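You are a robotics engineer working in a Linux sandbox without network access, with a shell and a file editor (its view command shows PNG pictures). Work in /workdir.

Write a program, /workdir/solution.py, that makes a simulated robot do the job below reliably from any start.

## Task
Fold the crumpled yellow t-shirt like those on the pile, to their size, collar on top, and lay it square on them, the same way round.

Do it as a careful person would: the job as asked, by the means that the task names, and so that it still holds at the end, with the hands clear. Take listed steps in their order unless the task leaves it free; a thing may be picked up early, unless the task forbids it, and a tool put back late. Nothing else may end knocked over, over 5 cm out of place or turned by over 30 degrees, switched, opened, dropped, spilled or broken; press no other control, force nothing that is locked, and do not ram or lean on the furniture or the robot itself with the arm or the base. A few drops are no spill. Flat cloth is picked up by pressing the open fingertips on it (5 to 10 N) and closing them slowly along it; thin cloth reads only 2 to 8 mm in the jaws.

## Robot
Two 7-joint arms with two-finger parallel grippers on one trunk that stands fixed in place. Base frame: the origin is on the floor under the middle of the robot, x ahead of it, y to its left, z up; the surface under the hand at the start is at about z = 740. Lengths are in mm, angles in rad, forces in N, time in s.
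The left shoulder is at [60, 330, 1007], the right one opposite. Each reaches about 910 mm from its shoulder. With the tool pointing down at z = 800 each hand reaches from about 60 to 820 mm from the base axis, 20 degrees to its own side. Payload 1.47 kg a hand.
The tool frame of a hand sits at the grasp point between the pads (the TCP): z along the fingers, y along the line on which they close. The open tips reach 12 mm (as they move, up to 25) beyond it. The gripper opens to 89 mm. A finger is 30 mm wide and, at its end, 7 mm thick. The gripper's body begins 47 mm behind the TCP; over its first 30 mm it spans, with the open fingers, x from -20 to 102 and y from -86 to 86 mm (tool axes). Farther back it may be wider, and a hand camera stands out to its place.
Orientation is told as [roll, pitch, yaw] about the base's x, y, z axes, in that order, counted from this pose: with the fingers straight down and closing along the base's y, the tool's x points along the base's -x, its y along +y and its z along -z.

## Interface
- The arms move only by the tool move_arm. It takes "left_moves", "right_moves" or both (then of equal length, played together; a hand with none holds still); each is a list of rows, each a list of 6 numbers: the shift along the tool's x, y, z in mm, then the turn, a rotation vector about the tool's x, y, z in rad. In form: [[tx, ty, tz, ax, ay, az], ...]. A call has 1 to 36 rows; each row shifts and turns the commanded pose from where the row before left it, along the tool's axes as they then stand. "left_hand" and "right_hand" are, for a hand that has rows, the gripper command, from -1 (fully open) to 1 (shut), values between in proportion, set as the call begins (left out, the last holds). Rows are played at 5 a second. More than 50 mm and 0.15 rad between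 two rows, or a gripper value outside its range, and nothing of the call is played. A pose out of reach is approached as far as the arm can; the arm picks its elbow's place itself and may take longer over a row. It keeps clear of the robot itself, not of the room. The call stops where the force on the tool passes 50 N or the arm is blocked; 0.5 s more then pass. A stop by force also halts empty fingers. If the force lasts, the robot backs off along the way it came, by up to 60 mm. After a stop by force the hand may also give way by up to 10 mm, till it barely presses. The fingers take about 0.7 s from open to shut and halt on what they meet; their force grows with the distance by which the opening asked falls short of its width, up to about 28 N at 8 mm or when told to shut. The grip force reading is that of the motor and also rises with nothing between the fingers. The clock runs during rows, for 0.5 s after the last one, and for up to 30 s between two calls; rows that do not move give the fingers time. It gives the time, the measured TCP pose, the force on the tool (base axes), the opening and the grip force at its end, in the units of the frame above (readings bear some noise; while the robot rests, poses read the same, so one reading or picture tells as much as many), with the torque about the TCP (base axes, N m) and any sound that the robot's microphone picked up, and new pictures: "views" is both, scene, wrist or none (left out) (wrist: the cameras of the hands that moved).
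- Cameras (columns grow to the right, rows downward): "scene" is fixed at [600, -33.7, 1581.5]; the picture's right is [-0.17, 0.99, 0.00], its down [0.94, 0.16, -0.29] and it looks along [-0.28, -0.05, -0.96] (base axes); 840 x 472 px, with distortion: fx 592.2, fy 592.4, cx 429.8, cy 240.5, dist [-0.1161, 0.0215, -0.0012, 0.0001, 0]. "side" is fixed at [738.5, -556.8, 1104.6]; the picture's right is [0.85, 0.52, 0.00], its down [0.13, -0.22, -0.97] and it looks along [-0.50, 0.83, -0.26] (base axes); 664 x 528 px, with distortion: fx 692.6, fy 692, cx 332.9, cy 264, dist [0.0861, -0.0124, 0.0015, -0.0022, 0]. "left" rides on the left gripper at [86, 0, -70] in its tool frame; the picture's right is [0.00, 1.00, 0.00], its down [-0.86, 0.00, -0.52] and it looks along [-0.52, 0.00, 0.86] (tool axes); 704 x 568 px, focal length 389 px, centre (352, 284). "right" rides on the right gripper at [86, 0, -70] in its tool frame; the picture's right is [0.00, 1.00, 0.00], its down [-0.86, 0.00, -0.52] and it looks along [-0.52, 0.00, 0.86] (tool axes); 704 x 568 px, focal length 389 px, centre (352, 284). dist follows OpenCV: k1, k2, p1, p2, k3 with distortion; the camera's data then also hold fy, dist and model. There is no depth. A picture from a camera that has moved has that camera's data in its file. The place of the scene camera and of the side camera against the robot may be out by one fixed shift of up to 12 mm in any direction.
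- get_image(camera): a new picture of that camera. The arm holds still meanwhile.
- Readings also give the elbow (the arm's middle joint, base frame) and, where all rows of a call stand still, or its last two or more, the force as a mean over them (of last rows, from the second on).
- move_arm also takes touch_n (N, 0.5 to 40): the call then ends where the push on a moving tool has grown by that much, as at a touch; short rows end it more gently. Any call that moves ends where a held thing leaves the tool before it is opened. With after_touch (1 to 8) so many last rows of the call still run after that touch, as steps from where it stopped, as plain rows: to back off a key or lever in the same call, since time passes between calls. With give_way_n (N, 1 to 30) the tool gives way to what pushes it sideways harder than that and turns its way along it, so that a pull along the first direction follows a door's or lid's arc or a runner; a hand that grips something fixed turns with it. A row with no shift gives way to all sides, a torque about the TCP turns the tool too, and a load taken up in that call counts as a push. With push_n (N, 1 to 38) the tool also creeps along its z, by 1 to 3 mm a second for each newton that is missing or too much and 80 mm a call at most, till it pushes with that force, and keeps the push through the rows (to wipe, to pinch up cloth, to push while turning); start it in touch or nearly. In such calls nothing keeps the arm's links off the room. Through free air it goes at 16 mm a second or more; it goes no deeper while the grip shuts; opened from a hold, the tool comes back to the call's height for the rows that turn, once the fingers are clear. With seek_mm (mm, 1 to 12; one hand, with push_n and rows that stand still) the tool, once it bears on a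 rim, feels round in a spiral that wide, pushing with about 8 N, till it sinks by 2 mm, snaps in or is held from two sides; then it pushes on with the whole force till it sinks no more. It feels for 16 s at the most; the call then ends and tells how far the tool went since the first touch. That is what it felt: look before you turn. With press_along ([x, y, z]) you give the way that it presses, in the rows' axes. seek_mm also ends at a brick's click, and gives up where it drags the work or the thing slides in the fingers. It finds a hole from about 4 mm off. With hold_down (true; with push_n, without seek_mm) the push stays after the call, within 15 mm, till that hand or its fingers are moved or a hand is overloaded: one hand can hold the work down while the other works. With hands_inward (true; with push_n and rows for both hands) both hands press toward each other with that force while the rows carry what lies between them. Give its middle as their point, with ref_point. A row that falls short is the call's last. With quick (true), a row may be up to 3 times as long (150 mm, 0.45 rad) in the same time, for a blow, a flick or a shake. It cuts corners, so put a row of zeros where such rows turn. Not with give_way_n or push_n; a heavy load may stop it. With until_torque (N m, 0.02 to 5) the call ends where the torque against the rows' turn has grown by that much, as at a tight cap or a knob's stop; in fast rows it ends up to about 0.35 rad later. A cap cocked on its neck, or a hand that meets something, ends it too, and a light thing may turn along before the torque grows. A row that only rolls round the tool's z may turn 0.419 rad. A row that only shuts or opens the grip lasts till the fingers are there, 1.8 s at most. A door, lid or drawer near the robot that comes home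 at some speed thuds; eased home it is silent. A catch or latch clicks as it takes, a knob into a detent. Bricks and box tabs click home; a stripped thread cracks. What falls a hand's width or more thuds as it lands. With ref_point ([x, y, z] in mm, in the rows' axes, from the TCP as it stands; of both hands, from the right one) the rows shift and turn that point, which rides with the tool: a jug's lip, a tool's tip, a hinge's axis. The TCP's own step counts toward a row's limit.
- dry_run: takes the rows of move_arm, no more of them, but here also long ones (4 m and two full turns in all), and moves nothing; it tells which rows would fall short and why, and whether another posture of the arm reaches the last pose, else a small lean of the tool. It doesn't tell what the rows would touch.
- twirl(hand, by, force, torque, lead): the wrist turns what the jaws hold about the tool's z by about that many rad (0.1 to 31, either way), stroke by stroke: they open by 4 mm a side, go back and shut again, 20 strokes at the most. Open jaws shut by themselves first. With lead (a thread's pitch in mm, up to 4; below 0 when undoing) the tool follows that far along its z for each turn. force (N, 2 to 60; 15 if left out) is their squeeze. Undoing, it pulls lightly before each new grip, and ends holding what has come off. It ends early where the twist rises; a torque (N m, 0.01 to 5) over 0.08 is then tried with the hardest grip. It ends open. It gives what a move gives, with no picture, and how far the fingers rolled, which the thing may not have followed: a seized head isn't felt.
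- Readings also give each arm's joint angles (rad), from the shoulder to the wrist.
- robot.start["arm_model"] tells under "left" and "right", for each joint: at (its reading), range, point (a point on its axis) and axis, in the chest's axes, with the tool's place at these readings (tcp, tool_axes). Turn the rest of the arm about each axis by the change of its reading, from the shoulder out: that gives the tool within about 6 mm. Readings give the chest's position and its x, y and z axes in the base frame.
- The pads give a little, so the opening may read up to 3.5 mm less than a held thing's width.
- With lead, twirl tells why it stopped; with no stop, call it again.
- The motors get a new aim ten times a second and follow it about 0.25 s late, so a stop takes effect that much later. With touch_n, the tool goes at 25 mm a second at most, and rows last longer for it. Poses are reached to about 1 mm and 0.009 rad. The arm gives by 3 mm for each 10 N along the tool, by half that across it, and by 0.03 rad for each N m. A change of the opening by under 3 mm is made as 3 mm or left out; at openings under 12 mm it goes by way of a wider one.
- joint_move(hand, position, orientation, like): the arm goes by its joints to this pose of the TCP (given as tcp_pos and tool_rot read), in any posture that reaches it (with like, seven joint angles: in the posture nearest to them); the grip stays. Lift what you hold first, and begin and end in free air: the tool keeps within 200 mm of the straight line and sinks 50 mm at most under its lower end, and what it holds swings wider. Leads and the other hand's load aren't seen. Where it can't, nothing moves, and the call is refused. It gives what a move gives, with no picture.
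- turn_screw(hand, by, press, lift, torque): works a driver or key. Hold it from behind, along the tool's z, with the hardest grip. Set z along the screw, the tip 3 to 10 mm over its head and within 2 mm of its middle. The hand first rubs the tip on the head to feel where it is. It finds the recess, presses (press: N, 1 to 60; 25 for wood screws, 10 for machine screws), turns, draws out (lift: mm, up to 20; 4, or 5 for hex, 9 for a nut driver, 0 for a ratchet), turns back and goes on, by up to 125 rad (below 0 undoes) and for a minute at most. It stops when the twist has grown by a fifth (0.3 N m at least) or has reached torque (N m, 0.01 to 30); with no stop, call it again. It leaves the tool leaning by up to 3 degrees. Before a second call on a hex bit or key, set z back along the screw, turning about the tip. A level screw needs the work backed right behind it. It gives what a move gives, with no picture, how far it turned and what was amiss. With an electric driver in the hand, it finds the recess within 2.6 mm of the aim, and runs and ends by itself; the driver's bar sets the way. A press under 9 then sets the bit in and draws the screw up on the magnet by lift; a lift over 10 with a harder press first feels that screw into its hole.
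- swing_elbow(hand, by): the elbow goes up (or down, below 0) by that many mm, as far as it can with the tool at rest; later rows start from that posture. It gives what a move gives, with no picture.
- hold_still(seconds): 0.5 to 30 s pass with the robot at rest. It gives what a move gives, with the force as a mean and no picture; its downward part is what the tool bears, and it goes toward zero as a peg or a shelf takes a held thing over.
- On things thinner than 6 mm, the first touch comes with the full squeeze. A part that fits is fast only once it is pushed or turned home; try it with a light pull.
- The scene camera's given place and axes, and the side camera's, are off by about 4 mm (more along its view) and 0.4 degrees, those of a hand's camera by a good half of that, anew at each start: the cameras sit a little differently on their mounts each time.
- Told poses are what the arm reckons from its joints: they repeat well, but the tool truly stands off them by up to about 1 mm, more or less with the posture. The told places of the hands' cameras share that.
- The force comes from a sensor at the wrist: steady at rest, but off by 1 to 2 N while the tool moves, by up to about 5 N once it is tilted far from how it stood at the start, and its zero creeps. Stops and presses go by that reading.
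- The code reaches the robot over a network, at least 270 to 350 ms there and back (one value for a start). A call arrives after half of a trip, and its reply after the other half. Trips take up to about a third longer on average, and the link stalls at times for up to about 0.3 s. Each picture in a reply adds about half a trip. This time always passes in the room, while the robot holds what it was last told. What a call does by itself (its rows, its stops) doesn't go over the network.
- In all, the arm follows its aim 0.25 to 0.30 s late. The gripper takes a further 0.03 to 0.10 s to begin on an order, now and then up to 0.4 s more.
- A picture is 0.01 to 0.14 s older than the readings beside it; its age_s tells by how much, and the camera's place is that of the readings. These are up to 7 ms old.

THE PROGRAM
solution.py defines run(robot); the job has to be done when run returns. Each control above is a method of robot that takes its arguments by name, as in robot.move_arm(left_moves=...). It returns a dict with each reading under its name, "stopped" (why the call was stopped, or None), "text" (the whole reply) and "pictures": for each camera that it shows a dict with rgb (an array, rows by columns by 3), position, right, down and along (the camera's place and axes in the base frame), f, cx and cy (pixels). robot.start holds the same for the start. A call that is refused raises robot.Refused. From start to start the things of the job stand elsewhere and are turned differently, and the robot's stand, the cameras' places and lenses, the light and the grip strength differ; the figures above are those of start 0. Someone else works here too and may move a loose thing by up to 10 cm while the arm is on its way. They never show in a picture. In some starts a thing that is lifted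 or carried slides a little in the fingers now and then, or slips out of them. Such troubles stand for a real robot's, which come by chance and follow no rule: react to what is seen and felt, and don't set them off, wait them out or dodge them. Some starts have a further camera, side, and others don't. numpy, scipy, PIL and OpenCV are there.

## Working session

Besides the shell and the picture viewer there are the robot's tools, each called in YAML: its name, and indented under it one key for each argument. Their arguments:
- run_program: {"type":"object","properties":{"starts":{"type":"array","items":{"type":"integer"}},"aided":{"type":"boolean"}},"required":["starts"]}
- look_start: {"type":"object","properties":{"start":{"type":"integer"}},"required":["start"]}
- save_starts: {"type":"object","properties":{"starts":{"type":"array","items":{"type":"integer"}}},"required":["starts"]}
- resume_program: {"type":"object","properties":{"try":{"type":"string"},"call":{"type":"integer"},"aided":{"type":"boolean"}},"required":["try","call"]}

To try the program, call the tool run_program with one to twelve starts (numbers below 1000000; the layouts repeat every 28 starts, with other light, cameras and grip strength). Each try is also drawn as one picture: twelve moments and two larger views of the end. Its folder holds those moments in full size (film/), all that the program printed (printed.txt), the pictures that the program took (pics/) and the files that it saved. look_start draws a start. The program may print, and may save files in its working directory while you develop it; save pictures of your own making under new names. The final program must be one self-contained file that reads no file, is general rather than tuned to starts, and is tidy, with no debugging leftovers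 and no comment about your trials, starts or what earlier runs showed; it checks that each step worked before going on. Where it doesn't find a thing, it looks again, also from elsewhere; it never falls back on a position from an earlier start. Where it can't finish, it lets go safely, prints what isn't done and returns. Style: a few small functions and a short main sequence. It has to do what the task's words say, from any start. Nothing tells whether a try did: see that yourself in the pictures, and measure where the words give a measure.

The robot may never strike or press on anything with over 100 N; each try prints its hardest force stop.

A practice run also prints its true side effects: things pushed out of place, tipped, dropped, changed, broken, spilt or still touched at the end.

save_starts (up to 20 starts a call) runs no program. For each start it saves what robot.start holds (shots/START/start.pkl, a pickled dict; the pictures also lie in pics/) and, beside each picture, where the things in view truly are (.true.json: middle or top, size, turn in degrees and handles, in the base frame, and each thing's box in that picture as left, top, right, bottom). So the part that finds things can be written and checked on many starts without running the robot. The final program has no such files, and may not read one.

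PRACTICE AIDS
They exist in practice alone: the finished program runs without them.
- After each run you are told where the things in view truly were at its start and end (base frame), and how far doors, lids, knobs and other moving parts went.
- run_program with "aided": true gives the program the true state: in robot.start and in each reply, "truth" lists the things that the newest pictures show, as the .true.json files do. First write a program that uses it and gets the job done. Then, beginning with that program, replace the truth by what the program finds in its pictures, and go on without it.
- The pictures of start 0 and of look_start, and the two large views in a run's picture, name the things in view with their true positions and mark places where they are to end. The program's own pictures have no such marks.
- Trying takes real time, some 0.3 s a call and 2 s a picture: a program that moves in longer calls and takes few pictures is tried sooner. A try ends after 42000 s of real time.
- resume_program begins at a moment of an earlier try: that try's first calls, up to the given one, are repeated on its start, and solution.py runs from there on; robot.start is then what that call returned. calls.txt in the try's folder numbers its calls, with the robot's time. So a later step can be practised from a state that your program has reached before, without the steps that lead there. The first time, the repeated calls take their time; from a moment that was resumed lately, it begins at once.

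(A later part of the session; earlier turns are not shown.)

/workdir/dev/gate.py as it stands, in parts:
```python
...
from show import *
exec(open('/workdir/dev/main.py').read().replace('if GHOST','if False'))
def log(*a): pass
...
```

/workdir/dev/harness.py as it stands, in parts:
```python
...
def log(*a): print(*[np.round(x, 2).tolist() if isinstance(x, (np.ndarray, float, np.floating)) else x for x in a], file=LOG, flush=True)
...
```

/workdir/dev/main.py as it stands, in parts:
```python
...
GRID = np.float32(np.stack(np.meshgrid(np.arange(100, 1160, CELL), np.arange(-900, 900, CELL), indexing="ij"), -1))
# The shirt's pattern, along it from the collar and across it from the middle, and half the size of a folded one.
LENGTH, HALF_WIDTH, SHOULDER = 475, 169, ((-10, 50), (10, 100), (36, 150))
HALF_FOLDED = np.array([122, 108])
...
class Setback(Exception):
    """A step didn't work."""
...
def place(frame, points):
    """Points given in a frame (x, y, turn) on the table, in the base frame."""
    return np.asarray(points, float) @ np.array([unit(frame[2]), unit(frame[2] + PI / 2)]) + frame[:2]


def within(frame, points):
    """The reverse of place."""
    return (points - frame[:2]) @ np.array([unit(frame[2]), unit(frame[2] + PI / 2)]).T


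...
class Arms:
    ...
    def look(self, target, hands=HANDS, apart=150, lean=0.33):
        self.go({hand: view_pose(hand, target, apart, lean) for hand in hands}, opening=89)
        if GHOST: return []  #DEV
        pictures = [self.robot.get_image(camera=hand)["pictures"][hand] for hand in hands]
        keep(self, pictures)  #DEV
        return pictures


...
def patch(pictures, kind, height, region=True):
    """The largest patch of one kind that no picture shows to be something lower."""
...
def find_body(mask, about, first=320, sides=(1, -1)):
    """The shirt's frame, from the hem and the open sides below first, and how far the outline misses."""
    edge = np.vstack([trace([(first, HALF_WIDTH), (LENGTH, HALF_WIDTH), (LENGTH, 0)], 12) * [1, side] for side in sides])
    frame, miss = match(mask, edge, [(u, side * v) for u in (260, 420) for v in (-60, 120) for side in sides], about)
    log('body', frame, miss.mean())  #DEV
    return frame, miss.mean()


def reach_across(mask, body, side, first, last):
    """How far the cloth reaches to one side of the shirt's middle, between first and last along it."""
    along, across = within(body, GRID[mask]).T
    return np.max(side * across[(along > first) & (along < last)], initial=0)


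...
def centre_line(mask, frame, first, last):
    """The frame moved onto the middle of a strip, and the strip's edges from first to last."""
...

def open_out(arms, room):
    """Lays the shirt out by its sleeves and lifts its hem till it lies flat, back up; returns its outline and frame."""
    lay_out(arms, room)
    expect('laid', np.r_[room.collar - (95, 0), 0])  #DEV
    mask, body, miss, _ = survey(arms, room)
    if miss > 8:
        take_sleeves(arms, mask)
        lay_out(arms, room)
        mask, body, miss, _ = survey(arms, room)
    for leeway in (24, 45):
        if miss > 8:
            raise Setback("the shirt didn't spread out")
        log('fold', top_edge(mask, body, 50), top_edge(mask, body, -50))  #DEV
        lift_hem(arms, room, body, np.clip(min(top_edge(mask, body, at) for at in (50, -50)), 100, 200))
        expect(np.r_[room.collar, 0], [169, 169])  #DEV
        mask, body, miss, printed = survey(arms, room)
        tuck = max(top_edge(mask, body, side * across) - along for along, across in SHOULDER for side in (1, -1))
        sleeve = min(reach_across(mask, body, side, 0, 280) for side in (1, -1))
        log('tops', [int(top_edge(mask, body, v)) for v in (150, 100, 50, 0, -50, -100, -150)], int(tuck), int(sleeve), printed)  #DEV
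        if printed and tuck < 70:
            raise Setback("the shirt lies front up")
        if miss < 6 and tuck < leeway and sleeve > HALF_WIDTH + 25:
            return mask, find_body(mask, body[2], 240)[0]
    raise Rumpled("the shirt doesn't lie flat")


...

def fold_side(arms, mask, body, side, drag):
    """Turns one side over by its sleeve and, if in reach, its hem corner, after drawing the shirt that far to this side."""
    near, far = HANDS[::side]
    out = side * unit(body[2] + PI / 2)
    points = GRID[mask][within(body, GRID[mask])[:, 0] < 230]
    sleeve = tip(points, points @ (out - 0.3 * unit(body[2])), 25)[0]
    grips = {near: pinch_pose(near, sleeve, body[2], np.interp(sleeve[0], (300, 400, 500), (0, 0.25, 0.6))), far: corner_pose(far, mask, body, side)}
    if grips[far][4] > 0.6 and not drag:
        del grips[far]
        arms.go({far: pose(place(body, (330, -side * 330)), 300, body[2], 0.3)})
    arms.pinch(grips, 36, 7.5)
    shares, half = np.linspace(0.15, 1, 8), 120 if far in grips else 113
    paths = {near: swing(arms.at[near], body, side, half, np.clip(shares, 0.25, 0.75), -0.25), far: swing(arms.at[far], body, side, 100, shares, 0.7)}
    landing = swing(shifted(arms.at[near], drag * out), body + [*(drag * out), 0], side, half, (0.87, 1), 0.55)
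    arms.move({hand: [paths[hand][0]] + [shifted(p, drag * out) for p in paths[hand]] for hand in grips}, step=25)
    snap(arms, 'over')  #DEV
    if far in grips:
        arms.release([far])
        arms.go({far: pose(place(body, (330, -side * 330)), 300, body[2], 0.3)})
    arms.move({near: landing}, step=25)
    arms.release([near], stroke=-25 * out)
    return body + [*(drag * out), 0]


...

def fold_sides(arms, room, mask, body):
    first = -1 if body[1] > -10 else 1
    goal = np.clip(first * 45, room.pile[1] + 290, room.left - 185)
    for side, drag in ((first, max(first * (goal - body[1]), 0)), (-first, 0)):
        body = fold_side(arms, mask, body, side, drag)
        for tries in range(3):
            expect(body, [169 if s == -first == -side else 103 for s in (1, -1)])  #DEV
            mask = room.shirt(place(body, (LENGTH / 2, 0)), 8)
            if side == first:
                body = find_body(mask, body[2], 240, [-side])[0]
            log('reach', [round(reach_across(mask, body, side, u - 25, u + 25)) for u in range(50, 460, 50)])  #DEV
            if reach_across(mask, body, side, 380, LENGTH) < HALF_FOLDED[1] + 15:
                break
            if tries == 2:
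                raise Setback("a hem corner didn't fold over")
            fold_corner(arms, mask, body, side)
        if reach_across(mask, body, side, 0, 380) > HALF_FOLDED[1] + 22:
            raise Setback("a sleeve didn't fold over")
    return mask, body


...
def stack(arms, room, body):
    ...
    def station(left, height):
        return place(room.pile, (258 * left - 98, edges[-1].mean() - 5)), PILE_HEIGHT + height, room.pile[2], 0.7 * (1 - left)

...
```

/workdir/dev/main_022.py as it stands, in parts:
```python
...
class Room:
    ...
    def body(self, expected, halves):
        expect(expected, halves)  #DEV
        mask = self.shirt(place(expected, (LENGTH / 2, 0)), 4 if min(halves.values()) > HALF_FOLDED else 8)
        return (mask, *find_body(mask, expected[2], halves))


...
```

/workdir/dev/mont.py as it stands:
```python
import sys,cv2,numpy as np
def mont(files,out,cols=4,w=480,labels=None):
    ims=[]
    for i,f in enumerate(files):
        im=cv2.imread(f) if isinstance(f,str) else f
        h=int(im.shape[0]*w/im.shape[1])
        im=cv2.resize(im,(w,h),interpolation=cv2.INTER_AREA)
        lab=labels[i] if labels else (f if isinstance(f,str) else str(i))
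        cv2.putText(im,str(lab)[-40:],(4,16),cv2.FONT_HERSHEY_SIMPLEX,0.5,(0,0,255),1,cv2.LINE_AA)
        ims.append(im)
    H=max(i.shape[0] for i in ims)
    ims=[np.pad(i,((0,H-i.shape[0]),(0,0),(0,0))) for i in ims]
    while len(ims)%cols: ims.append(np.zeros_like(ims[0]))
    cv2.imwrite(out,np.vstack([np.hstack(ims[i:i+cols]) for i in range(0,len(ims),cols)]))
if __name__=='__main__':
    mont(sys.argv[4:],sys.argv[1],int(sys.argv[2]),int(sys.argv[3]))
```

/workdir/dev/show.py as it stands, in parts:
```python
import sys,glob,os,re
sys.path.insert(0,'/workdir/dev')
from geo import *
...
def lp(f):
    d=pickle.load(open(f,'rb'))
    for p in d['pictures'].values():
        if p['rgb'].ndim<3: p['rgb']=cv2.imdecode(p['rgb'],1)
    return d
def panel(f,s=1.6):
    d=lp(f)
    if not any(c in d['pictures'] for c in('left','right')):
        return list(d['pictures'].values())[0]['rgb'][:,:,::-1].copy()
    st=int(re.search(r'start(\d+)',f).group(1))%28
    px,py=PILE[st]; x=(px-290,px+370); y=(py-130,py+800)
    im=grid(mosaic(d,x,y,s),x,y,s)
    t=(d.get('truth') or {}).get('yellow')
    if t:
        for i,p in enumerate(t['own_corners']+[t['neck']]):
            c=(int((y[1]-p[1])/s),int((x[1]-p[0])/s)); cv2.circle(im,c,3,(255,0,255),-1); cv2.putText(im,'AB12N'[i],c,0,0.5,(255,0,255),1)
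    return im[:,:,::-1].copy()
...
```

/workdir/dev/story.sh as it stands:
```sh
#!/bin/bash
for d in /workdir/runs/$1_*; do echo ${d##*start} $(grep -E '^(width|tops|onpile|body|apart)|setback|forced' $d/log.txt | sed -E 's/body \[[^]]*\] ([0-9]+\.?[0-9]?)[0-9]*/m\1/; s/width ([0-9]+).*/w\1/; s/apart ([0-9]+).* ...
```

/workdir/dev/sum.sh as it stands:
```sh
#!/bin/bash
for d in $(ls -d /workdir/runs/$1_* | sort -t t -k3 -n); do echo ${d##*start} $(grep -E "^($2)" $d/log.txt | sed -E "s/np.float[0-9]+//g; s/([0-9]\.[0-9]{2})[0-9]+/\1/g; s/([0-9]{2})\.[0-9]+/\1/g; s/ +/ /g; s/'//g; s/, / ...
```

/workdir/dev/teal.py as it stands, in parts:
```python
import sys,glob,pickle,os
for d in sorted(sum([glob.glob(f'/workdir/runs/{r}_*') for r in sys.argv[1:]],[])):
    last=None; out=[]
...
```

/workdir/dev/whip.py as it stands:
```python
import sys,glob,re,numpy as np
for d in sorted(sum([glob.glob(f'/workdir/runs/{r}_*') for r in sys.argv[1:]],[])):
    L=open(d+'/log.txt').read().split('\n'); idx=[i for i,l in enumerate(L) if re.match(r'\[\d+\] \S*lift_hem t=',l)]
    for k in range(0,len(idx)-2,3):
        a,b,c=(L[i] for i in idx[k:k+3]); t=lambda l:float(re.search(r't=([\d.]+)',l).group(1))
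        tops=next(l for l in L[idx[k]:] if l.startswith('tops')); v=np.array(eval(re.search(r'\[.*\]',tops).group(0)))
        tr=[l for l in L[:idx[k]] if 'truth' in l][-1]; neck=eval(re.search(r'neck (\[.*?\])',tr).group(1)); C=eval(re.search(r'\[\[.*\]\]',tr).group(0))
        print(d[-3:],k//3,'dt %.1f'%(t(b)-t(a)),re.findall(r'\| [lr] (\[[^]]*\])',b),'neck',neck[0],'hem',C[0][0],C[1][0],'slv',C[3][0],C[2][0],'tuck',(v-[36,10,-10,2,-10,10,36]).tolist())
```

```bash
cd /workdir && cat > dev/sleeves.py <<'EOF'
import sys,glob,re,os
sys.path.insert(0,'/workdir/dev')
import numpy as np
from show import lp
src=''.join(l for l in open('/workdir/dev/main.py') if not l.rstrip().endswith('#DEV'))
M={}; exec(src,M); globals().update({k:v for k,v in M.items() if not k.startswith('__')})
for d in sorted(sum([glob.glob(f'/workdir/runs/{r}_*') for r in sys.argv[1:]],[])):
    fs=sorted(glob.glob(d+'/v*.pkl')); names=[re.sub(r'.*v\d+_','',f)[:-4] for f in fs]
    if 'fold_sides' not in names: continue
    k=names.index('fold_sides'); j=max(i for i in range(k) if names[i] in('survey','open_out'))
    a=lp(fs[j]); mask=patch(list(a['pictures'].values()),'shirt',4); body=find_body(mask,0,240)[0]
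    first=-1 if body[1]>-10 else 1
    t=a['truth']['yellow']; tips={1:t['own_corners'][3],-1:t['own_corners'][2]}
    pile=a['truth']['teal']['centre'] if 'teal' in a['truth'] else None
    R=[eval(l[6:]) for l in open(d+'/log.txt') if l.startswith('reach')]
    b=lp(fs[k]); m2=patch(list(b['pictures'].values()),'shirt',8); body2=find_body(m2,0,240,[-first])[0]
    t2=b['truth']['yellow']; tips2={1:t2['own_corners'][3],-1:t2['own_corners'][2]}
    print(d[-12:].replace('start',''),'first %2d'%first,'moved %4d'%(place(body2,(450,0))[1]-place(body,(450,0))[1]),'sh %4d'%(place(body2,(100,0))[1]-place(body,(100,0))[1]),
      '| reach %d tip %d -> %d %d'%(reach_across(mask,body,first,0,280),abs(within(body,np.array(tips[first][:2]))[1]),R[0][1],R[0][-1]),'neck off %3d'%within(body2,np.array(t2['neck'][:2]))[1],
      '| reach %d>%d tip %d -> %s'%(reach_across(mask,body,-first,0,280),reach_across(m2,body2,-first,0,280),abs(within(body2,np.array(tips2[-first][:2]))[1]),R[1][1::7] if len(R)>1 else ''))
EOF
python3 dev/sleeves.py 025 026 027 028 030
```

```text
s/025_0 first -1 moved -123 sh -112 | reach 261 tip 257 -> 109 87 neck off  -3 | reach 261>265 tip 264 -> [104, 102]
/025_10 first  1 moved   91 sh   63 | reach 252 tip 252 -> 131 91 neck off  18 | reach 257>249 tip 236 -> [106, 169]
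/025_12 first -1 moved -120 sh -107 | reach 262 tip 251 -> 117 94 neck off   0 | reach 259>265 tip 268 -> [105, 98]
/025_13 first -1 moved -109 sh  -95 | reach 206 tip 183 -> 102 79 neck off  -5 | reach 213>206 tip 159 -> [110, 87]
/025_14 first -1 moved -126 sh -122 | reach 265 tip 259 -> 112 97 neck off -13 | reach 256>259 tip 258 -> [112, 99]
s/025_2 first -1 moved -123 sh -114 | reach 250 tip 244 -> 112 83 neck off  -8 | reach 270>263 tip 261 -> [105, 85]
/025_21 first -1 moved -120 sh -114 | reach 264 tip 259 -> 103 83 neck off  -2 | reach 264>265 tip 264 -> [111, 165]
/025_23 first -1 moved  -70 sh  -56 | reach 255 tip 247 -> 106 88 neck off  -4 | reach 264>265 tip 263 -> [100, 104]
/025_27 first -1 moved -125 sh  -97 | reach 248 tip 246 -> 122 77 neck off  -7 | reach 229>219 tip 186 -> [120, 171]
s/025_3 first -1 moved  -87 sh  -80 | reach 266 tip 263 -> 102 85 neck off -11 | reach 257>263 tip 256 -> [120, 110]
s/025_5 first -1 moved -106 sh  -81 | reach 222 tip 216 -> 124 84 neck off   4 | reach 257>266 tip 262 -> [111, 165]
s/025_7 first -1 moved -118 sh -114 | reach 271 tip 266 -> 105 98 neck off -10 | reach 262>262 tip 258 -> [115, 168]
027_283 first -1 moved  -48 sh  -26 | reach 211 tip 194 -> 119 97 neck off -19 | reach 252>253 tip 248 -> [107, 97]
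027_285 first -1 moved -113 sh -108 | reach 257 tip 256 -> 109 83 neck off   0 | reach 262>266 tip 265 -> [101, 89]
027_287 first -1 moved -123 sh -116 | reach 264 tip 264 -> 104 88 neck off  -3 | reach 267>266 tip 266 -> [99, 162]
027_290 first  1 moved  103 sh   89 | reach 260 tip 258 -> 124 93 neck off  11 | reach 257>252 tip 238 -> [102, 93]
027_292 first -1 moved -120 sh -117 | reach 273 tip 270 -> 94 82 neck off -11 | reach 256>258 tip 254 -> [114, 98]
027_294 first -1 moved -132 sh -119 | reach 267 tip 259 -> 108 88 neck off -10 | reach 259>257 tip 258 -> [104, 95]
027_295 first -1 moved  -95 sh  -85 | reach 256 tip 246 -> 107 78 neck off  -1 | reach 269>263 tip 263 -> [97, 99]
027_299 first -1 moved  -94 sh  -86 | reach 258 tip 255 -> 103 81 neck off   6 | reach 263>265 tip 268 -> [100, 99]
027_301 first -1 moved -128 sh -112 | reach 269 tip 265 -> 101 82 neck off -12 | reach 264>261 tip 259 -> [109, 167]
027_302 first -1 moved -125 sh -107 | reach 258 tip 249 -> 105 88 neck off  -3 | reach 271>264 tip 266 -> [103, 94]
027_303 first -1 moved  -72 sh  -55 | reach 256 tip 257 -> 109 76 neck off  -8 | reach 213>205 tip 163 -> [114, 99]
028_308 first -1 moved  -93 sh  -76 | reach 256 tip 250 -> 115 84 neck off -10 | reach 273>261 tip 260 -> [107, 97]
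028_309 first -1 moved  -81 sh  -77 | reach 251 tip 243 -> 124 92 neck off   2 | reach 284>272 tip 266 -> [112, 102]
028_312 first -1 moved -103 sh  -92 | reach 268 tip 266 -> 105 79 neck off  -5 | reach 213>205 tip 159 -> [114, 93]
028_315 first -1 moved -104 sh  -98 | reach 253 tip 248 -> 103 86 neck off  14 | reach 254>275 tip 277 -> [103, 158]
028_318 first  1 moved  124 sh  101 | reach 240 tip 228 -> 119 94 neck off  28 | reach 213>197 tip 153 -> [113, 95]
028_320 first -1 moved -117 sh  -99 | reach 262 tip 257 -> 112 80 neck off  -6 | reach 271>266 tip 264 -> [105, 98]
028_321 first -1 moved -111 sh -108 | reach 260 tip 255 -> 105 86 neck off  -2 | reach 202>195 tip 136 -> [108, 90]
028_329 first -1 moved -145 sh -126 | reach 261 tip 255 -> 112 86 neck off -13 | reach 261>259 tip 256 -> [103, 98]
028_335 first -1 moved -104 sh  -81 | reach 260 tip 256 -> 114 76 neck off  -9 | reach 211>196 tip 137 -> [108, 169]
030_339 first -1 moved  -63 sh  -57 | reach 216 tip 201 -> 100 84 neck off   0 | reach 261>267 tip 267 -> [112, 96]
030_341 first -1 moved -108 sh  -78 | reach 257 tip 258 -> 123 85 neck off  -8 | reach 215>205 tip 161 -> [113, 92]
030_345 first -1 moved -107 sh  -97 | reach 266 tip 257 -> 105 89 neck off  -1 | reach 261>265 tip 265 -> [108, 100]
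030_346 first  1 moved  120 sh   87 | reach 210 tip 165 -> 129 79 neck off  13 | reach 227>250 tip 253 -> 
030_350 first -1 moved -128 sh -115 | reach 258 tip 245 -> 117 101 neck off -11 | reach 260>260 tip 257 -> [113, 94]
030_352 first -1 moved -106 sh  -82 | reach 258 tip 254 -> 122 83 neck off  -3 | reach 217>208 tip 159 -> [117, 92]
030_354 first  1 moved  112 sh   84 | reach 210 tip 164 -> 129 85 neck off  18 | reach 258>250 tip 243 -> 
030_356 first -1 moved  -86 sh  -60 | reach 227 tip 218 -> 135 94 neck off -10 | reach 232>210 tip 161 -> 
030_357 first -1 moved -129 sh -111 | reach 266 tip 256 -> 112 94 neck off  -5 | reach 267>264 tip 264 -> [101, 158]
030_360 first -1 moved -100 sh  -77 | reach 257 tip 262 -> 112 77 neck off  -5 | reach 270>265 tip 260 -> [106, 102]
030_361 first -1 moved -114 sh  -94 | reach 266 tip 263 -> 111 82 neck off  -9 | reach 209>205 tip 159 -> [110, 99]
030_362 first -1 moved -111 sh  -93 | reach 221 tip 197 -> 104 84 neck off  -1 | reach 213>208 tip 160 -> [114, 96]
```

```bash
cd /workdir; python3 dev/whip.py 027 030; cat dev/side.py; ls runs/027*/v*_top.pkl runs/030*/v*_top.pkl | tr '\n' ' '; python3 -c "
import sys; sys.path.insert(0,'dev')
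from show import lp
print(lp('runs/030_start341/v17_final.pkl')['truth'])"
```

```text
283 0 dt 1.9 ['[313, 181, 1038]', '[247, -102, 1038]'] neck 498 hem 677 594 slv 370 397 tuck [23, 24, 22, 16, 34, 41, 36]
285 0 dt 1.9 ['[310, 224, 1047]', '[255, -62, 1047]'] neck 471 hem 692 632 slv 367 366 tuck [2, 2, 2, 1, 7, 10, 3]
287 0 dt 1.8 ['[241, 455, 1064]', '[238, 160, 1064]'] neck 403 hem 645 636 slv 310 316 tuck [3, -1, -4, 5, -3, 0, 2]
290 0 dt 2.7 ['[314, 67, 1044]', '[282, -226, 1044]'] neck 486 hem 700 658 slv 376 377 tuck [12, 24, 38, 22, 33, 21, 9]
292 0 dt 2.0 ['[308, 219, 1047]', '[262, -73, 1047]'] neck 473 hem 689 629 slv 357 370 tuck [4, 2, -1, 0, 1, 0, -10]
294 0 dt 1.9 ['[294, 309, 1039]', '[255, 17, 1039]'] neck 468 hem 676 596 slv 352 366 tuck [11, 21, 21, -1, -8, -5, -12]
295 0 dt 2.2 ['[313, 219, 1038]', '[250, -71, 1038]'] neck 474 hem 674 603 slv 373 364 tuck [-5, -6, 1, -2, -1, 0, -6]
299 0 dt 1.9 ['[311, 200, 1042]', '[263, -92, 1042]'] neck 474 hem 684 624 slv 364 379 tuck [2, -1, 2, 0, -1, 5, -1]
301 0 dt 1.9 ['[278, 362, 1048]', '[252, 70, 1048]'] neck 447 hem 669 627 slv 339 356 tuck [0, 1, 4, 4, 0, 0, -2]
302 0 dt 1.9 ['[295, 261, 1057]', '[277, -34, 1057]'] neck 460 hem 700 662 slv 372 355 tuck [-8, -6, -1, -1, -2, -2, -4]
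303 0 dt 2.1 ['[372, 155, 1038]', '[327, -135, 1038]'] neck 552 hem 750 681 slv 427 457 tuck [-15, -4, 1, 16, 9, 2, -8]
339 0 dt 3.1 ['[284, 181, 1038]', '[217, -110, 1038]'] neck 460 hem 643 536 slv 343 366 tuck [19, 29, 51, 39, 54, 32, 15]
339 1 dt 2.0 ['[320, 196, 1078]', '[294, -98, 1078]'] neck 326 hem 744 715 slv 374 354 tuck [10, 20, 41, 24, 34, 13, 7]
341 0 dt 2.7 ['[270, 219, 1053]', '[245, -79, 1053]'] neck 428 hem 663 634 slv 345 346 tuck [-8, -5, -2, 0, 1, -5, -3]
345 0 dt 2.5 ['[260, 172, 1049]', '[253, -125, 1049]'] neck 441 hem 650 622 slv 339 339 tuck [6, 0, 0, 0, 1, -1, -3]
346 0 dt 1.8 ['[269, 68, 1038]', '[221, -226, 1038]'] neck 450 hem 631 577 slv 328 338 tuck [-7, -7, -2, -1, 0, -3, -5]
346 1 dt 2.0 ['[253, 44, 1038]', '[224, -249, 1038]'] neck 422 hem 605 613 slv 340 322 tuck [-9, -5, -7, -9, -3, -1, 1]
350 0 dt 2.6 ['[250, 320, 1044]', '[214, 30, 1044]'] neck 432 hem 635 582 slv 327 312 tuck [-11, -7, -11, -3, -11, -9, -11]
352 0 dt 2.1 ['[301, 193, 1039]', '[256, -98, 1039]'] neck 472 hem 683 628 slv 371 371 tuck [-10, -9, -9, 1, -6, -4, -9]
354 0 dt 2.1 ['[260, 39, 1038]', '[235, -258, 1038]'] neck 434 hem 630 596 slv 306 354 tuck [-11, -9, -3, -2, -4, -5, -4]
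354 1 dt 1.8 ['[268, 64, 1038]', '[219, -227, 1038]'] neck 429 hem 586 620 slv 338 332 tuck [-11, -10, -7, -11, -8, 0, -1]
356 0 dt 1.9 ['[271, 192, 1038]', '[236, -103, 1038]'] neck 446 hem 645 594 slv 342 344 tuck [-11, -10, 3, 0, -6, 5, -3]
357 0 dt 1.8 ['[244, 375, 1045]', '[205, 81, 1045]'] neck 410 hem 628 582 slv 313 307 tuck [-9, -7, -1, 0, -4, -4, -8]
360 0 dt 1.9 ['[280, 211, 1041]', '[224, -77, 1041]'] neck 434 hem 656 592 slv 341 345 tuck [-2, -2, 7, 2, 3, 4, 0]
361 0 dt 2.7 ['[276, 201, 1038]', '[221, -92, 1038]'] neck 435 hem 653 578 slv 331 347 tuck [-6, 0, -7, 0, -3, -3, -9]
362 0 dt 1.9 ['[360, 196, 1038]', '[314, -93, 1038]'] neck 522 hem 734 678 slv 398 448 tuck [-4, 1, 6, 18, 6, -2, -9]
import sys
sys.path.insert(0,'/workdir/dev')
from show import *
# side.py OUT cols w half files : side camera cropped round the shirt (or hands)
out,cols,w,half=sys.argv[1],*map(int,sys.argv[2:5]); ims=[]
for f in sys.argv[5:]:
    d=lp(f); p=d['pictures']['side']; c=np.array(d['truth']['yellow']['centre'],float)
    if 'shoulders' in f or 'half' in f or 'over' in f: c=(d['pose']['left'][:3]+d['pose']['right'][:3])/2
    u,v=project(p,c); r=half*p['f']/((c-p['position'])@p['along'])
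    M=np.array([[w/(2*r),0,w/2-u*w/(2*r)],[0,w/(2*r),w*.4-v*w/(2*r)]])
    ims.append(cv2.warpAffine(p['rgb'][:,:,::-1].copy(),M,(w,int(w*.8)),flags=cv2.INTER_CUBIC))
mont(ims,out,cols,w,[f.replace('runs/','').replace('start','')[:-4] for f in sys.argv[5:]])
runs/027_start283/v05_top.pkl runs/027_start285/v05_top.pkl runs/027_start287/v05_top.pkl runs/027_start290/v05_top.pkl runs/027_start292/v05_top.pkl runs/027_start294/v05_top.pkl runs/027_start295/v05_top.pkl runs/027_start299/v05_top.pkl runs/027_start301/v05_top.pkl runs/027_start302/v05_top.pkl runs/027_start303/v05_top.pkl runs/030_start339/v05_top.pkl runs/030_start339/v07_top.pkl runs/030_start341/v05_top.pkl runs/030_start345/v05_top.pkl runs/030_start346/v05_top.pkl runs/030_start346/v13_top.pkl runs/030_start350/v05_top.pkl runs/030_start352/v05_top.pkl runs/030_start354/v05_top.pkl runs/030_start354/v13_top.pkl runs/030_start356/v05_top.pkl runs/030_start357/v05_top.pkl runs/030_start360/v05_top.pkl runs/030_start361/v05_top.pkl runs/030_start362/v05_top.pkl {'yellow': {'name': 'yellow t-shirt', 'centre': [485.0, -338.0, 798.0], 'corners': [[605.0, -239.0, 793.0], [387.0, -242.0, 804.0], [382.0, -439.0, 806.0], [597.0, -455.0, 786.0]], 'top_z': 824.0, 'own_corners': [[571.0, -295.0, 788.0], [568.0, -373.0, 787.0], [533.0, -357.0, 793.0], [549.0, -303.0, 793.0]], 'lies_open': 0.29, 'neck': [611.0, -351.0, 782.0]}, 'teal': {'name': 'folded teal t-shirt', 'centre': [491.0, -338.0, 771.0], 'size': [215.0, 244.0, 21.0], 'yaw': -89.0, 'tilt': 0, 'foot_top_z': [761.0, 781.0]}, 'grey': {'name': 'folded grey t-shirt', 'centre': [489.0, -346.0, 750.0], 'size': [215.0, 244.0, 21.0], 'yaw': -91.0, 'tilt': 0, 'foot_top_z': [738.0, 762.0]}, 'catch': {'name': 'catch dish', 'centre': [365.0, -570.0, 748.0], 'size': [56.0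, 115.0, 17.0], 'yaw': -90.0, 'tilt': 0, 'foot_top_z': [740.0, 757.0]}, 'dough': {'name': 'dough saucer', 'centre': [515.0, -580.0, 746.0], 'size': [90.0, 90.0, 13.0], 'yaw': -90.0, 'tilt': 0, 'foot_top_z': [740.0, 753.0]}, 'press': {'name': 'press barrel', 'centre': [450.0, -665.0, 778.0], 'size': [58.0, 58.0, 76.0], 'yaw': -90.0, 'tilt': 0, 'foot_top_z': [740.0, 816.0]}, 'noodle': {'name': 'noodle die', 'centre': [340.0, -665.0, 747.0], 'size': [49.0, 49.0, 14.0], 'yaw': -90.0, 'tilt': 0, 'foot_top_z': [740.0, 754.0]}}
```

```bash
cd /workdir && python3 dev/side.py /tmp/top.png 4 400 330 runs/030_start{341,345,346,350,352,354,356,360}/v05_top.pkl runs/027_start{285,290,292,299}/v05_top.pkl
```

```text
(no output)
```

View /tmp/top.png

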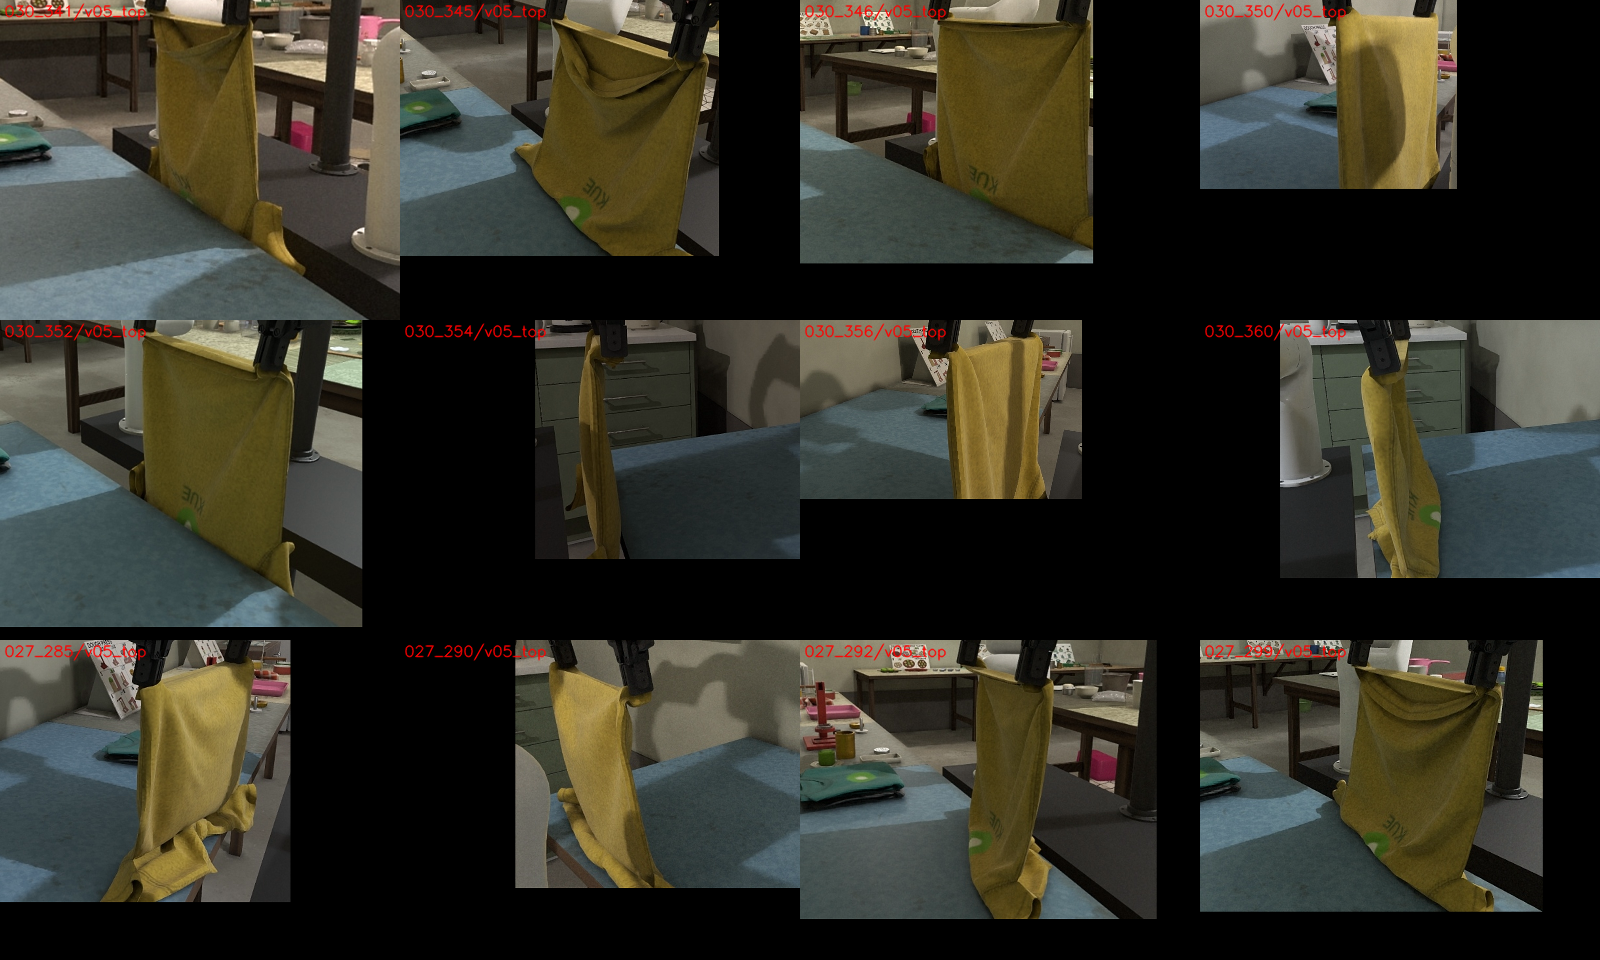

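```bash
cd /workdir && cat > dev/collar.py <<'EOF'
import sys,glob,re,os
sys.path.insert(0,'/workdir/dev')
import numpy as np
from show import lp
src=''.join(l for l in open('/workdir/dev/main.py') if not l.rstrip().endswith('#DEV'))
M={}; exec(src,M); globals().update({k:v for k,v in M.items() if not k.startswith('__')})
def pts(mask,body):
    a,c=within(body,GRID[mask]).T; out=[]
    for s in (1,-1):
        k=(s*c>0)&(s*c<95); out.append(c[k][a[k]<a[k].min()+8].mean())
    return np.mean(out),out[0]-out[1]
for d in sorted(sum([glob.glob(f'/workdir/runs/{r}_*') for r in sys.argv[1:]],[])):
    fs=sorted(glob.glob(d+'/v*.pkl')); names=[re.sub(r'.*v\d+_','',f)[:-4] for f in fs]
    if 'fold_sides' not in names: continue
    k=names.index('fold_sides'); j=max(i for i in range(k) if names[i] in('survey','open_out'))
    a=lp(fs[j]); mask=patch(list(a['pictures'].values()),'shirt',4); body=find_body(mask,0,240)[0]
    first=-1 if body[1]>-10 else 1
    b=lp(fs[k]); m2=patch(list(b['pictures'].values()),'shirt',8); body2=find_body(m2,0,240,[-first])[0]
    s='%s first %2d flat c %3d (%3d) | one c %3d (%3d) reach %d'%(d[-12:].replace('start',''),first,*pts(mask,body),*pts(m2,body2),reach_across(m2,body2,first,50,125))
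    if 'stack' in names:
        k=max(i for i in range(names.index('stack')) if names[i]=='fold_sides')
        m3=patch(list(lp(fs[k])['pictures'].values()),'shirt',8); b3,e=centre_line(m3,body2,70,450)
        s+=' | two c %3d (%3d) widths %s'%(*pts(m3,b3),(e[:,0]-e[:,1]).round().astype(int).tolist())
    print(s)
EOF
python3 dev/collar.py 025 027 028 030
```

```text
s/025_0 first -1 flat c -10 (121) | one c   3 ( 95) reach 109 | two c   7 (102) widths [196, 197, 198, 202, 201, 193, 181]
/025_10 first  1 flat c -33 ( 78) | one c -24 ( 71) reach 130 | two c -24 ( 73) widths [204, 237, 237, 231, 221, 207, 187]
/025_12 first -1 flat c -10 ( 90) | one c   2 ( 95) reach 116 | two c  17 (100) widths [209, 207, 203, 201, 195, 187, 173]
/025_13 first -1 flat c  -2 (117) | one c  -5 (123) reach 109 | two c   1 (144) widths [207, 198, 197, 188, 181, 174, 158]
/025_14 first -1 flat c -24 ( 85) | one c -23 ( 84) reach 112 | two c -23 ( 69) widths [209, 208, 207, 204, 201, 194, 185]
s/025_2 first -1 flat c   5 (105) | one c  -6 (111) reach 112 | two c   7 (107) widths [199, 195, 189, 184, 174, 165, 149]
/025_21 first -1 flat c -18 ( 77) | one c  -6 ( 99) reach 103 | two c   4 (104) widths [194, 196, 198, 196, 194, 182, 170]
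/025_23 first -1 flat c   5 ( 61) | one c  -5 ( 64) reach 105 | two c -13 ( 53) widths [206, 203, 199, 197, 195, 187, 176]
/025_27 first -1 flat c   0 ( 98) | one c  -4 (119) reach 123 | two c   1 (129) widths [230, 224, 216, 207, 199, 179, 159]
s/025_3 first -1 flat c   1 ( 73) | one c  -9 (105) reach 100 | two c -15 ( 86) widths [206, 203, 197, 200, 197, 194, 180]
s/025_5 first -1 flat c -19 ( 53) | one c  -6 ( 51) reach 124 | two c  -5 ( 24) widths [217, 229, 225, 217, 203, 185, 171]
s/025_7 first -1 flat c  -8 ( 77) | one c -10 ( 97) reach 105 | two c -18 ( 79) widths [208, 210, 208, 214, 214, 208, 196]
027_283 first -1 flat c   8 ( 56) | one c   1 ( 73) reach 123 | two c  13 ( 89) widths [210, 216, 216, 216, 208, 196, 178]
027_285 first -1 flat c   7 ( 88) | one c   5 (102) reach 107 | two c   9 (102) widths [196, 194, 188, 188, 186, 178, 164]
027_287 first -1 flat c   4 (112) | one c   0 (113) reach 104 | two c  10 (110) widths [188, 190, 196, 202, 204, 194, 178]
027_290 first  1 flat c  -8 ( 70) | one c  -6 ( 60) reach 122 | two c -16 ( 63) widths [216, 219, 209, 203, 198, 188, 173]
027_292 first -1 flat c  -2 (102) | one c  -7 (103) reach 93 | two c  -8 (101) widths [190, 192, 190, 190, 186, 178, 168]
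027_294 first -1 flat c -19 ( 59) | one c -10 (107) reach 108 | two c   0 (102) widths [196, 195, 195, 195, 193, 185, 171]
027_295 first -1 flat c  12 (105) | one c   2 (104) reach 108 | two c   6 (103) widths [200, 196, 196, 192, 188, 176, 168]
027_299 first -1 flat c   9 (104) | one c  10 (108) reach 102 | two c  12 (104) widths [190, 192, 194, 196, 190, 178, 170]
027_301 first -1 flat c  -3 (113) | one c  -8 (108) reach 102 | two c  -5 (107) widths [193, 194, 195, 196, 191, 179, 166]
027_302 first -1 flat c  11 (107) | one c  -2 (107) reach 104 | two c   4 (107) widths [195, 194, 195, 193, 189, 181, 167]
027_303 first -1 flat c   3 ( 92) | one c -10 (102) reach 110 | two c  -3 (106) widths [214, 202, 197, 196, 189, 176, 161]
028_308 first -1 flat c   7 (104) | one c  -8 (105) reach 115
028_309 first -1 flat c   4 ( 81) | one c   1 (105) reach 123 | two c  14 (104) widths [222, 220, 216, 212, 204, 196, 180]
028_312 first -1 flat c   1 (105) | one c  -4 (105) reach 104 | two c  -2 (105) widths [206, 198, 194, 190, 186, 178, 162]
028_315 first -1 flat c   1 ( 79) | one c  18 (112) reach 102 | two c  17 ( 95) widths [194, 194, 192, 194, 192, 182, 178]
028_318 first  1 flat c   5 (104) | one c  18 ( 86) reach 123 | two c  15 (102) widths [223, 222, 219, 214, 207, 187, 176]
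028_320 first -1 flat c   4 (108) | one c  -6 (109) reach 112 | two c   4 (106) widths [207, 207, 205, 201, 193, 181, 169]
028_321 first -1 flat c   7 (102) | one c  -1 (112) reach 104 | two c   0 (111) widths [203, 199, 199, 197, 189, 181, 168]
028_329 first -1 flat c  -1 ( 94) | one c  -9 (102) reach 111 | two c   3 (102) widths [196, 198, 195, 191, 185, 178, 170]
028_335 first -1 flat c   2 (101) | one c  -3 (103) reach 114 | two c   6 (108) widths [214, 213, 212, 206, 195, 186, 168]
030_339 first -1 flat c  -5 ( 93) | one c  -8 ( 98) reach 100 | two c -10 ( 94) widths [204, 200, 196, 198, 192, 182, 170]
030_341 first -1 flat c   1 (110) | one c  -7 (106) reach 123 | two c   3 (107) widths [224, 221, 213, 209, 198, 185, 166]
030_345 first -1 flat c  -2 (108) | one c  -1 (108) reach 105 | two c   6 (106) widths [193, 195, 197, 197, 196, 183, 179]
030_346 first  1 flat c   2 (105) | one c  14 (103) reach 131
030_350 first -1 flat c  -3 (112) | one c -10 (106) reach 119 | two c   0 (106) widths [221, 214, 209, 207, 201, 189, 179]
030_352 first -1 flat c   7 (104) | one c  -3 (103) reach 125 | two c   8 (105) widths [228, 217, 207, 205, 193, 175, 165]
030_354 first  1 flat c   0 (104) | one c  14 (104) reach 128
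030_356 first -1 flat c  16 (107) | one c -11 (106) reach 136
030_357 first -1 flat c   3 (107) | one c  -6 (105) reach 112 | two c  11 (106) widths [191, 193, 194, 195, 196, 187, 173]
030_360 first -1 flat c  11 (102) | one c   3 (106) reach 110 | two c  11 (102) widths [203, 203, 197, 197, 191, 181, 166]
030_361 first -1 flat c  -3 (100) | one c -11 (103) reach 113 | two c  -3 (103) widths [209, 210, 204, 204, 195, 187, 171]
030_362 first -1 flat c   3 (101) | one c  -2 (106) reach 102 | two c  -1 (105) widths [205, 203, 200, 195, 189, 179, 167]
```

```bash
cd /workdir && cat dev/verdict.py; cat > dev/size.py <<'EOF'
import sys,glob,re,os
sys.path.insert(0,'/workdir/dev')
import numpy as np
from show import lp
src=''.join(l for l in open('/workdir/dev/main.py') if not l.rstrip().endswith('#DEV'))
M={}; exec(src,M); globals().update({k:v for k,v in M.items() if not k.startswith('__')})
for d in sorted(sum([glob.glob(f'/workdir/runs/{r}_*') for r in sys.argv[1:]],[])):
    fs=glob.glob(d+'/v*_final.pkl')
    if not fs: continue
    a=lp(fs[0]); t=a['truth']['yellow']
    if t['centre'][2]<780: continue
    P=a['truth']['teal']; fr=np.array([*P['centre'][:2],np.radians(P['yaw']+90)])
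    try: m=patch(list(a['pictures'].values()),'shirt',53)
    except Setback: continue
    q=within(fr,GRID[m]); C=within(fr,np.array(t['corners'])[:,:2]); r=cv2.minAreaRect(np.float32(q))
    w=[np.ptp(q[abs(q[:,0]-u)<6,1]) for u in(-85,0,70)]
    print(d[-12:].replace('start',''),'x %4d %4d y %4d %4d'%(q[:,0].min(),q[:,0].max(),q[:,1].min(),q[:,1].max()),'rect %d x %d fill %.2f'%(*sorted(r[1]),len(q)*4/np.prod(r[1])),'ang %4.1f'%((r[2]+45)%90-45),'w',np.round(w).astype(int).tolist(),'corners',C.round().astype(int).tolist(),'neck',within(fr,np.array(t['neck'][:2])).round().astype(int).tolist(),'top',t['top_z'])
EOF
python3 dev/size.py 027 028 030
```

```text
import sys,glob
sys.path.insert(0,'/workdir/dev')
from show import *
exec(open('/workdir/dev/main.py').read().replace('if GHOST','if False'))
def log(*a): pass
for f in sys.argv[1:]:
    d=lp(f); pics=list(d['pictures'].values()); dirn=os.path.dirname(f)
    pile=find_pile(list(lp(sorted(g for g in glob.glob(dirn+'/v*find_pile.pkl') if g<f)[-1])['pictures'].values()))
    inside=within(pile,GRID[patch(pics,'shirt',53,GRID[...,1]>pile[1]-200)])
    outer, bulk = (np.percentile(inside, [share, 100 - share], 0) * [[-1], [1]] for share in (0.05, 3))
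    over, sticking = outer - HALF_FOLDED, outer - bulk - 0.06 * HALF_FOLDED
    print(dirn[5:],over.ravel().round().astype(int),over.sum(0).round().astype(int),sticking.ravel().round().astype(int),round(len(inside)*4/np.prod(outer.sum(0)),2))
027_283 x -130  122 y -104  123 rect 227 x 252 fill 0.88 ang  0.1 w [211, 224, 224] corners [[76, -101], [117, 102], [-105, 101], [-120, -95]] neck [109, -6] top 834.0
027_285 x -134  104 y -106  105 rect 212 x 234 fill 0.87 ang -3.2 w [182, 204, 198] corners [[107, 75], [-108, 96], [-123, -88], [66, -105]] neck [86, -4] top 828.0
027_287 x -125  124 y -106  103 rect 207 x 249 fill 0.92 ang -1.0 w [200, 204, 196] corners [[115, -97], [115, 79], [-108, 101], [-116, -94]] neck [122, 5] top 823.0
027_290 x -124  110 y -115  105 rect 219 x 233 fill 0.91 ang -1.0 w [206, 216, 216] corners [[87, 89], [-108, 96], [-116, -100], [88, -116]] neck [99, -11] top 831.0
027_292 x -126  113 y -107  101 rect 207 x 240 fill 0.91 ang -1.0 w [188, 198, 208] corners [[100, -102], [97, 91], [-113, 85], [-119, -95]] neck [99, -22] top 821.0
027_294 x -124  117 y -109  105 rect 213 x 240 fill 0.92 ang -1.0 w [194, 206, 212] corners [[94, -104], [106, 96], [-101, 92], [-115, -96]] neck [107, -6] top 822.0
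027_295 x -131  117 y  -96  117 rect 212 x 249 fill 0.90 ang -1.3 w [192, 209, 208] corners [[88, -98], [106, 101], [-108, 98], [-116, -91]] neck [109, 6] top 820.0
027_299 x -123  124 y -105  101 rect 205 x 247 fill 0.92 ang -1.0 w [194, 200, 204] corners [[97, -106], [108, 87], [-107, 90], [-110, -94]] neck [112, 5] top 821.0
027_301 x -126  123 y -117   97 rect 205 x 246 fill 0.93 ang -4.2 w [190, 196, 206] corners [[123, 70], [-105, 89], [-119, -97], [102, -114]] neck [120, -33] top 817.0
027_302 x -124  124 y -101  101 rect 199 x 247 fill 0.94 ang -1.0 w [196, 198, 196] corners [[104, -101], [114, 77], [-104, 97], [-108, -98]] neck [115, -8] top 818.0
027_303 x -114  126 y -111  107 rect 218 x 240 fill 0.91 ang  0.0 w [194, 200, 216] corners [[99, -110], [111, 100], [-97, 93], [-110, -92]] neck [119, -11] top 824.0
028_309 x -111  128 y -125  107 rect 231 x 239 fill 0.91 ang -1.0 w [208, 220, 232] corners [[98, -117], [118, 87], [-96, 102], [-103, -101]] neck [114, 4] top 821.0
028_315 x -105  136 y -111  103 rect 210 x 237 fill 0.89 ang -4.1 w [196, 196, 210] corners [[139, 65], [-78, 92], [-88, -89], [104, -111]] neck [131, -1] top 836.0
028_318 x -130  113 y -117  102 rect 218 x 243 fill 0.92 ang -1.0 w [210, 208, 212] corners [[88, -119], [100, 94], [-113, 96], [-119, -102]] neck [102, 5] top 820.0
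028_320 x -135  114 y  -99  109 rect 204 x 250 fill 0.93 ang -1.6 w [200, 198, 204] corners [[97, -102], [108, 89], [-108, 99], [-115, -96]] neck [105, 1] top 825.0
028_321 x -119  126 y -115  117 rect 229 x 249 fill 0.86 ang  3.9 w [198, 224, 216] corners [[126, -70], [119, 99], [-105, 100], [-110, -93]] neck [107, -3] top 824.0
028_335 x -122  125 y -119  107 rect 226 x 247 fill 0.93 ang -1.0 w [214, 218, 226] corners [[100, -120], [112, 101], [-108, 98], [-110, -101]] neck [126, -7] top 824.0
030_339 x -132  111 y -100  108 rect 207 x 245 fill 0.91 ang -1.8 w [197, 203, 207] corners [[94, -101], [91, 93], [-112, 92], [-120, -89]] neck [95, -4] top 826.0
030_341 x -120  129 y -115  110 rect 226 x 249 fill 0.91 ang -3.2 w [208, 212, 226] corners [[116, 97], [-102, 98], [-111, -99], [104, -119]] neck [120, -15] top 824.0
030_345 x -126  121 y -113  101 rect 213 x 245 fill 0.92 ang -1.0 w [200, 206, 210] corners [[112, 90], [-103, 96], [-116, -94], [99, -109]] neck [114, -9] top 823.0
030_350 x -136  115 y -117   99 rect 214 x 252 fill 0.90 ang -3.3 w [202, 208, 212] corners [[92, 84], [-114, 94], [-120, -102], [88, -114]] neck [94, -28] top 826.0
030_352 x -137  107 y -117  107 rect 223 x 243 fill 0.90 ang -2.1 w [204, 216, 222] corners [[80, -121], [92, 104], [-113, 99], [-122, -92]] neck [95, -6] top 826.0
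030_357 x -122  125 y -111   89 rect 199 x 248 fill 0.93 ang -2.1 w [190, 190, 198] corners [[119, 77], [-108, 93], [-113, -95], [107, -101]] neck [116, -5] top 824.0
030_360 x -123  120 y -101  111 rect 211 x 242 fill 0.93 ang -1.0 w [198, 204, 210] corners [[99, -106], [110, 99], [-107, 103], [-120, -94]] neck [111, -5] top 819.0
030_361 x -139  103 y -105  103 rect 205 x 242 fill 0.94 ang -1.0 w [198, 204, 204] corners [[81, -101], [98, 79], [-124, 94], [-125, -99]] neck [89, -11] top 823.0
030_362 x -127  119 y -110   95 rect 206 x 245 fill 0.93 ang -1.9 w [195, 197, 205] corners [[104, -98], [106, 98], [-111, 90], [-115, -98]] neck [113, -13] top 821.0
```

```bash
cd /workdir && cp dev/main.py dev/main_030.py && python3 - <<'EOF'
s=open('dev/main.py').read()
def rep(a,b):
    global s
    assert s.count(a)==1,a
    s=s.replace(a,b)
rep('''def fold_side(arms, mask, body, side, drag):''','''def fold_side(arms, mask, body, side, half, drag):''')
rep('''    shares, half = np.linspace(0.15, 1, 8), 120 if far in grips else 113
''','''    curled = max(SLEEVE - reach_across(mask, body, side, 0, 280), 0)
    shares, half = np.linspace(0.15, 1, 8), half - 0.15 * curled - 7 * (far not in grips)
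''')
rep('''    goal = np.clip(first * 45, room.pile[1] + 290, room.left - 185)
''','''    goal, half = np.clip(first * 45, room.pile[1] + 290, room.left - 185), 120
''')
rep('''fold_side(arms, mask, body, side, drag)
''','''fold_side(arms, mask, body, side, half, drag)
''')
rep('''        if reach_across(mask, body, side, 0, 380) > HALF_FOLDED[1] + 22:
            raise Setback("a sleeve didn't fold over")
''','''        bulge = reach_across(mask, body, side, 0, 380) - HALF_FOLDED[1]
        if bulge > 38:
            raise Setback("a sleeve didn't fold over")
        half -= 0.6 * (bulge - 5)
''')
rep('''LENGTH, HALF_WIDTH, SHOULDER = 475, 169, (''','''LENGTH, HALF_WIDTH, SLEEVE, SHOULDER = 475, 169, 260, (''')
rep('''(258 * left - 98, edges[-1].mean() - 5)''','''(258 * left - 91, edges[-1].mean() - 2)''')
open('dev/main.py','w').write(s)
EOF
cat dev/var_028.py; dev/sum.sh 028 '^(reach|edges)' 200 | grep 321
```

```text
PLAN = {313: 'flat', 318: 'flat', 315: 'flat', 335: 'tail', 320: 'tail', 308: 'strip', 312: 'pile', 329: 'pile', 309: 'wrong', 317: 'slip1', 321: 'slip2', 326: 'again'}
FORCE = PLAN.get(START, ''); K = list(PLAN).index(START) if START in PLAN else 0
V = dict(attempts=4, tail=0.8, force=FORCE, **[dict(span=252, low=32, tilt=0.7), dict(span=264, low=32, tilt=0.7), dict(span=264, low=26, tilt=0.85)][K % 3])
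GHOSTS = {}
def once(name):
    hit = V['force'] == name
    if hit: V['force'] = ''; log('      ! forced', name)
    return hit
if FORCE == 'again': V['again'] = 1
_take, _open, _sides, _inspect, _carry = take_sleeves, open_out, fold_sides, inspect_pile, Hold.carry
def take_sleeves(arms, room, bias):
    V['tail'] = -0.5 if once('tail') else 0.8
    _take(arms, room, bias)
def open_out(*a):
    r = _open(*a)
    if once('flat'): raise Setback('forced')
    if once('wrong'): raise FrontUp('forced')
    return r
def fold_sides(*a):
    r = _sides(*a)
    if once('strip'): raise Setback('forced')
    return r
def inspect_pile(*a):
    _inspect(*a)
    if once('pile'): raise Untidy('forced')
def carry(self, stations, **kw):
    w = where()
    if 'lay_out' in w and once('slip1'): self.arms.stay(['right'], 2, opening=30); self.arms.stay(['right'], 2, opening=0)
    if 'stack' in w and len(stations) > 4 and once('slip2'): self.arms.stay(['left'], 2, opening=30); self.arms.stay(['left'], 2, opening=0)
    _carry(self, stations, **kw)
Hold.carry = carry
321 reach [104,105,104,105,105,101,100,94,86] reach [112,108,105,105,104,101,95,91,90] edges [[108,105,104,102,97,91,89],[-95,-95,-94,-94,-92,-90,-79]] edges [[106,105,105,102,101,100,103],[-96,-97,-96,-9
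```

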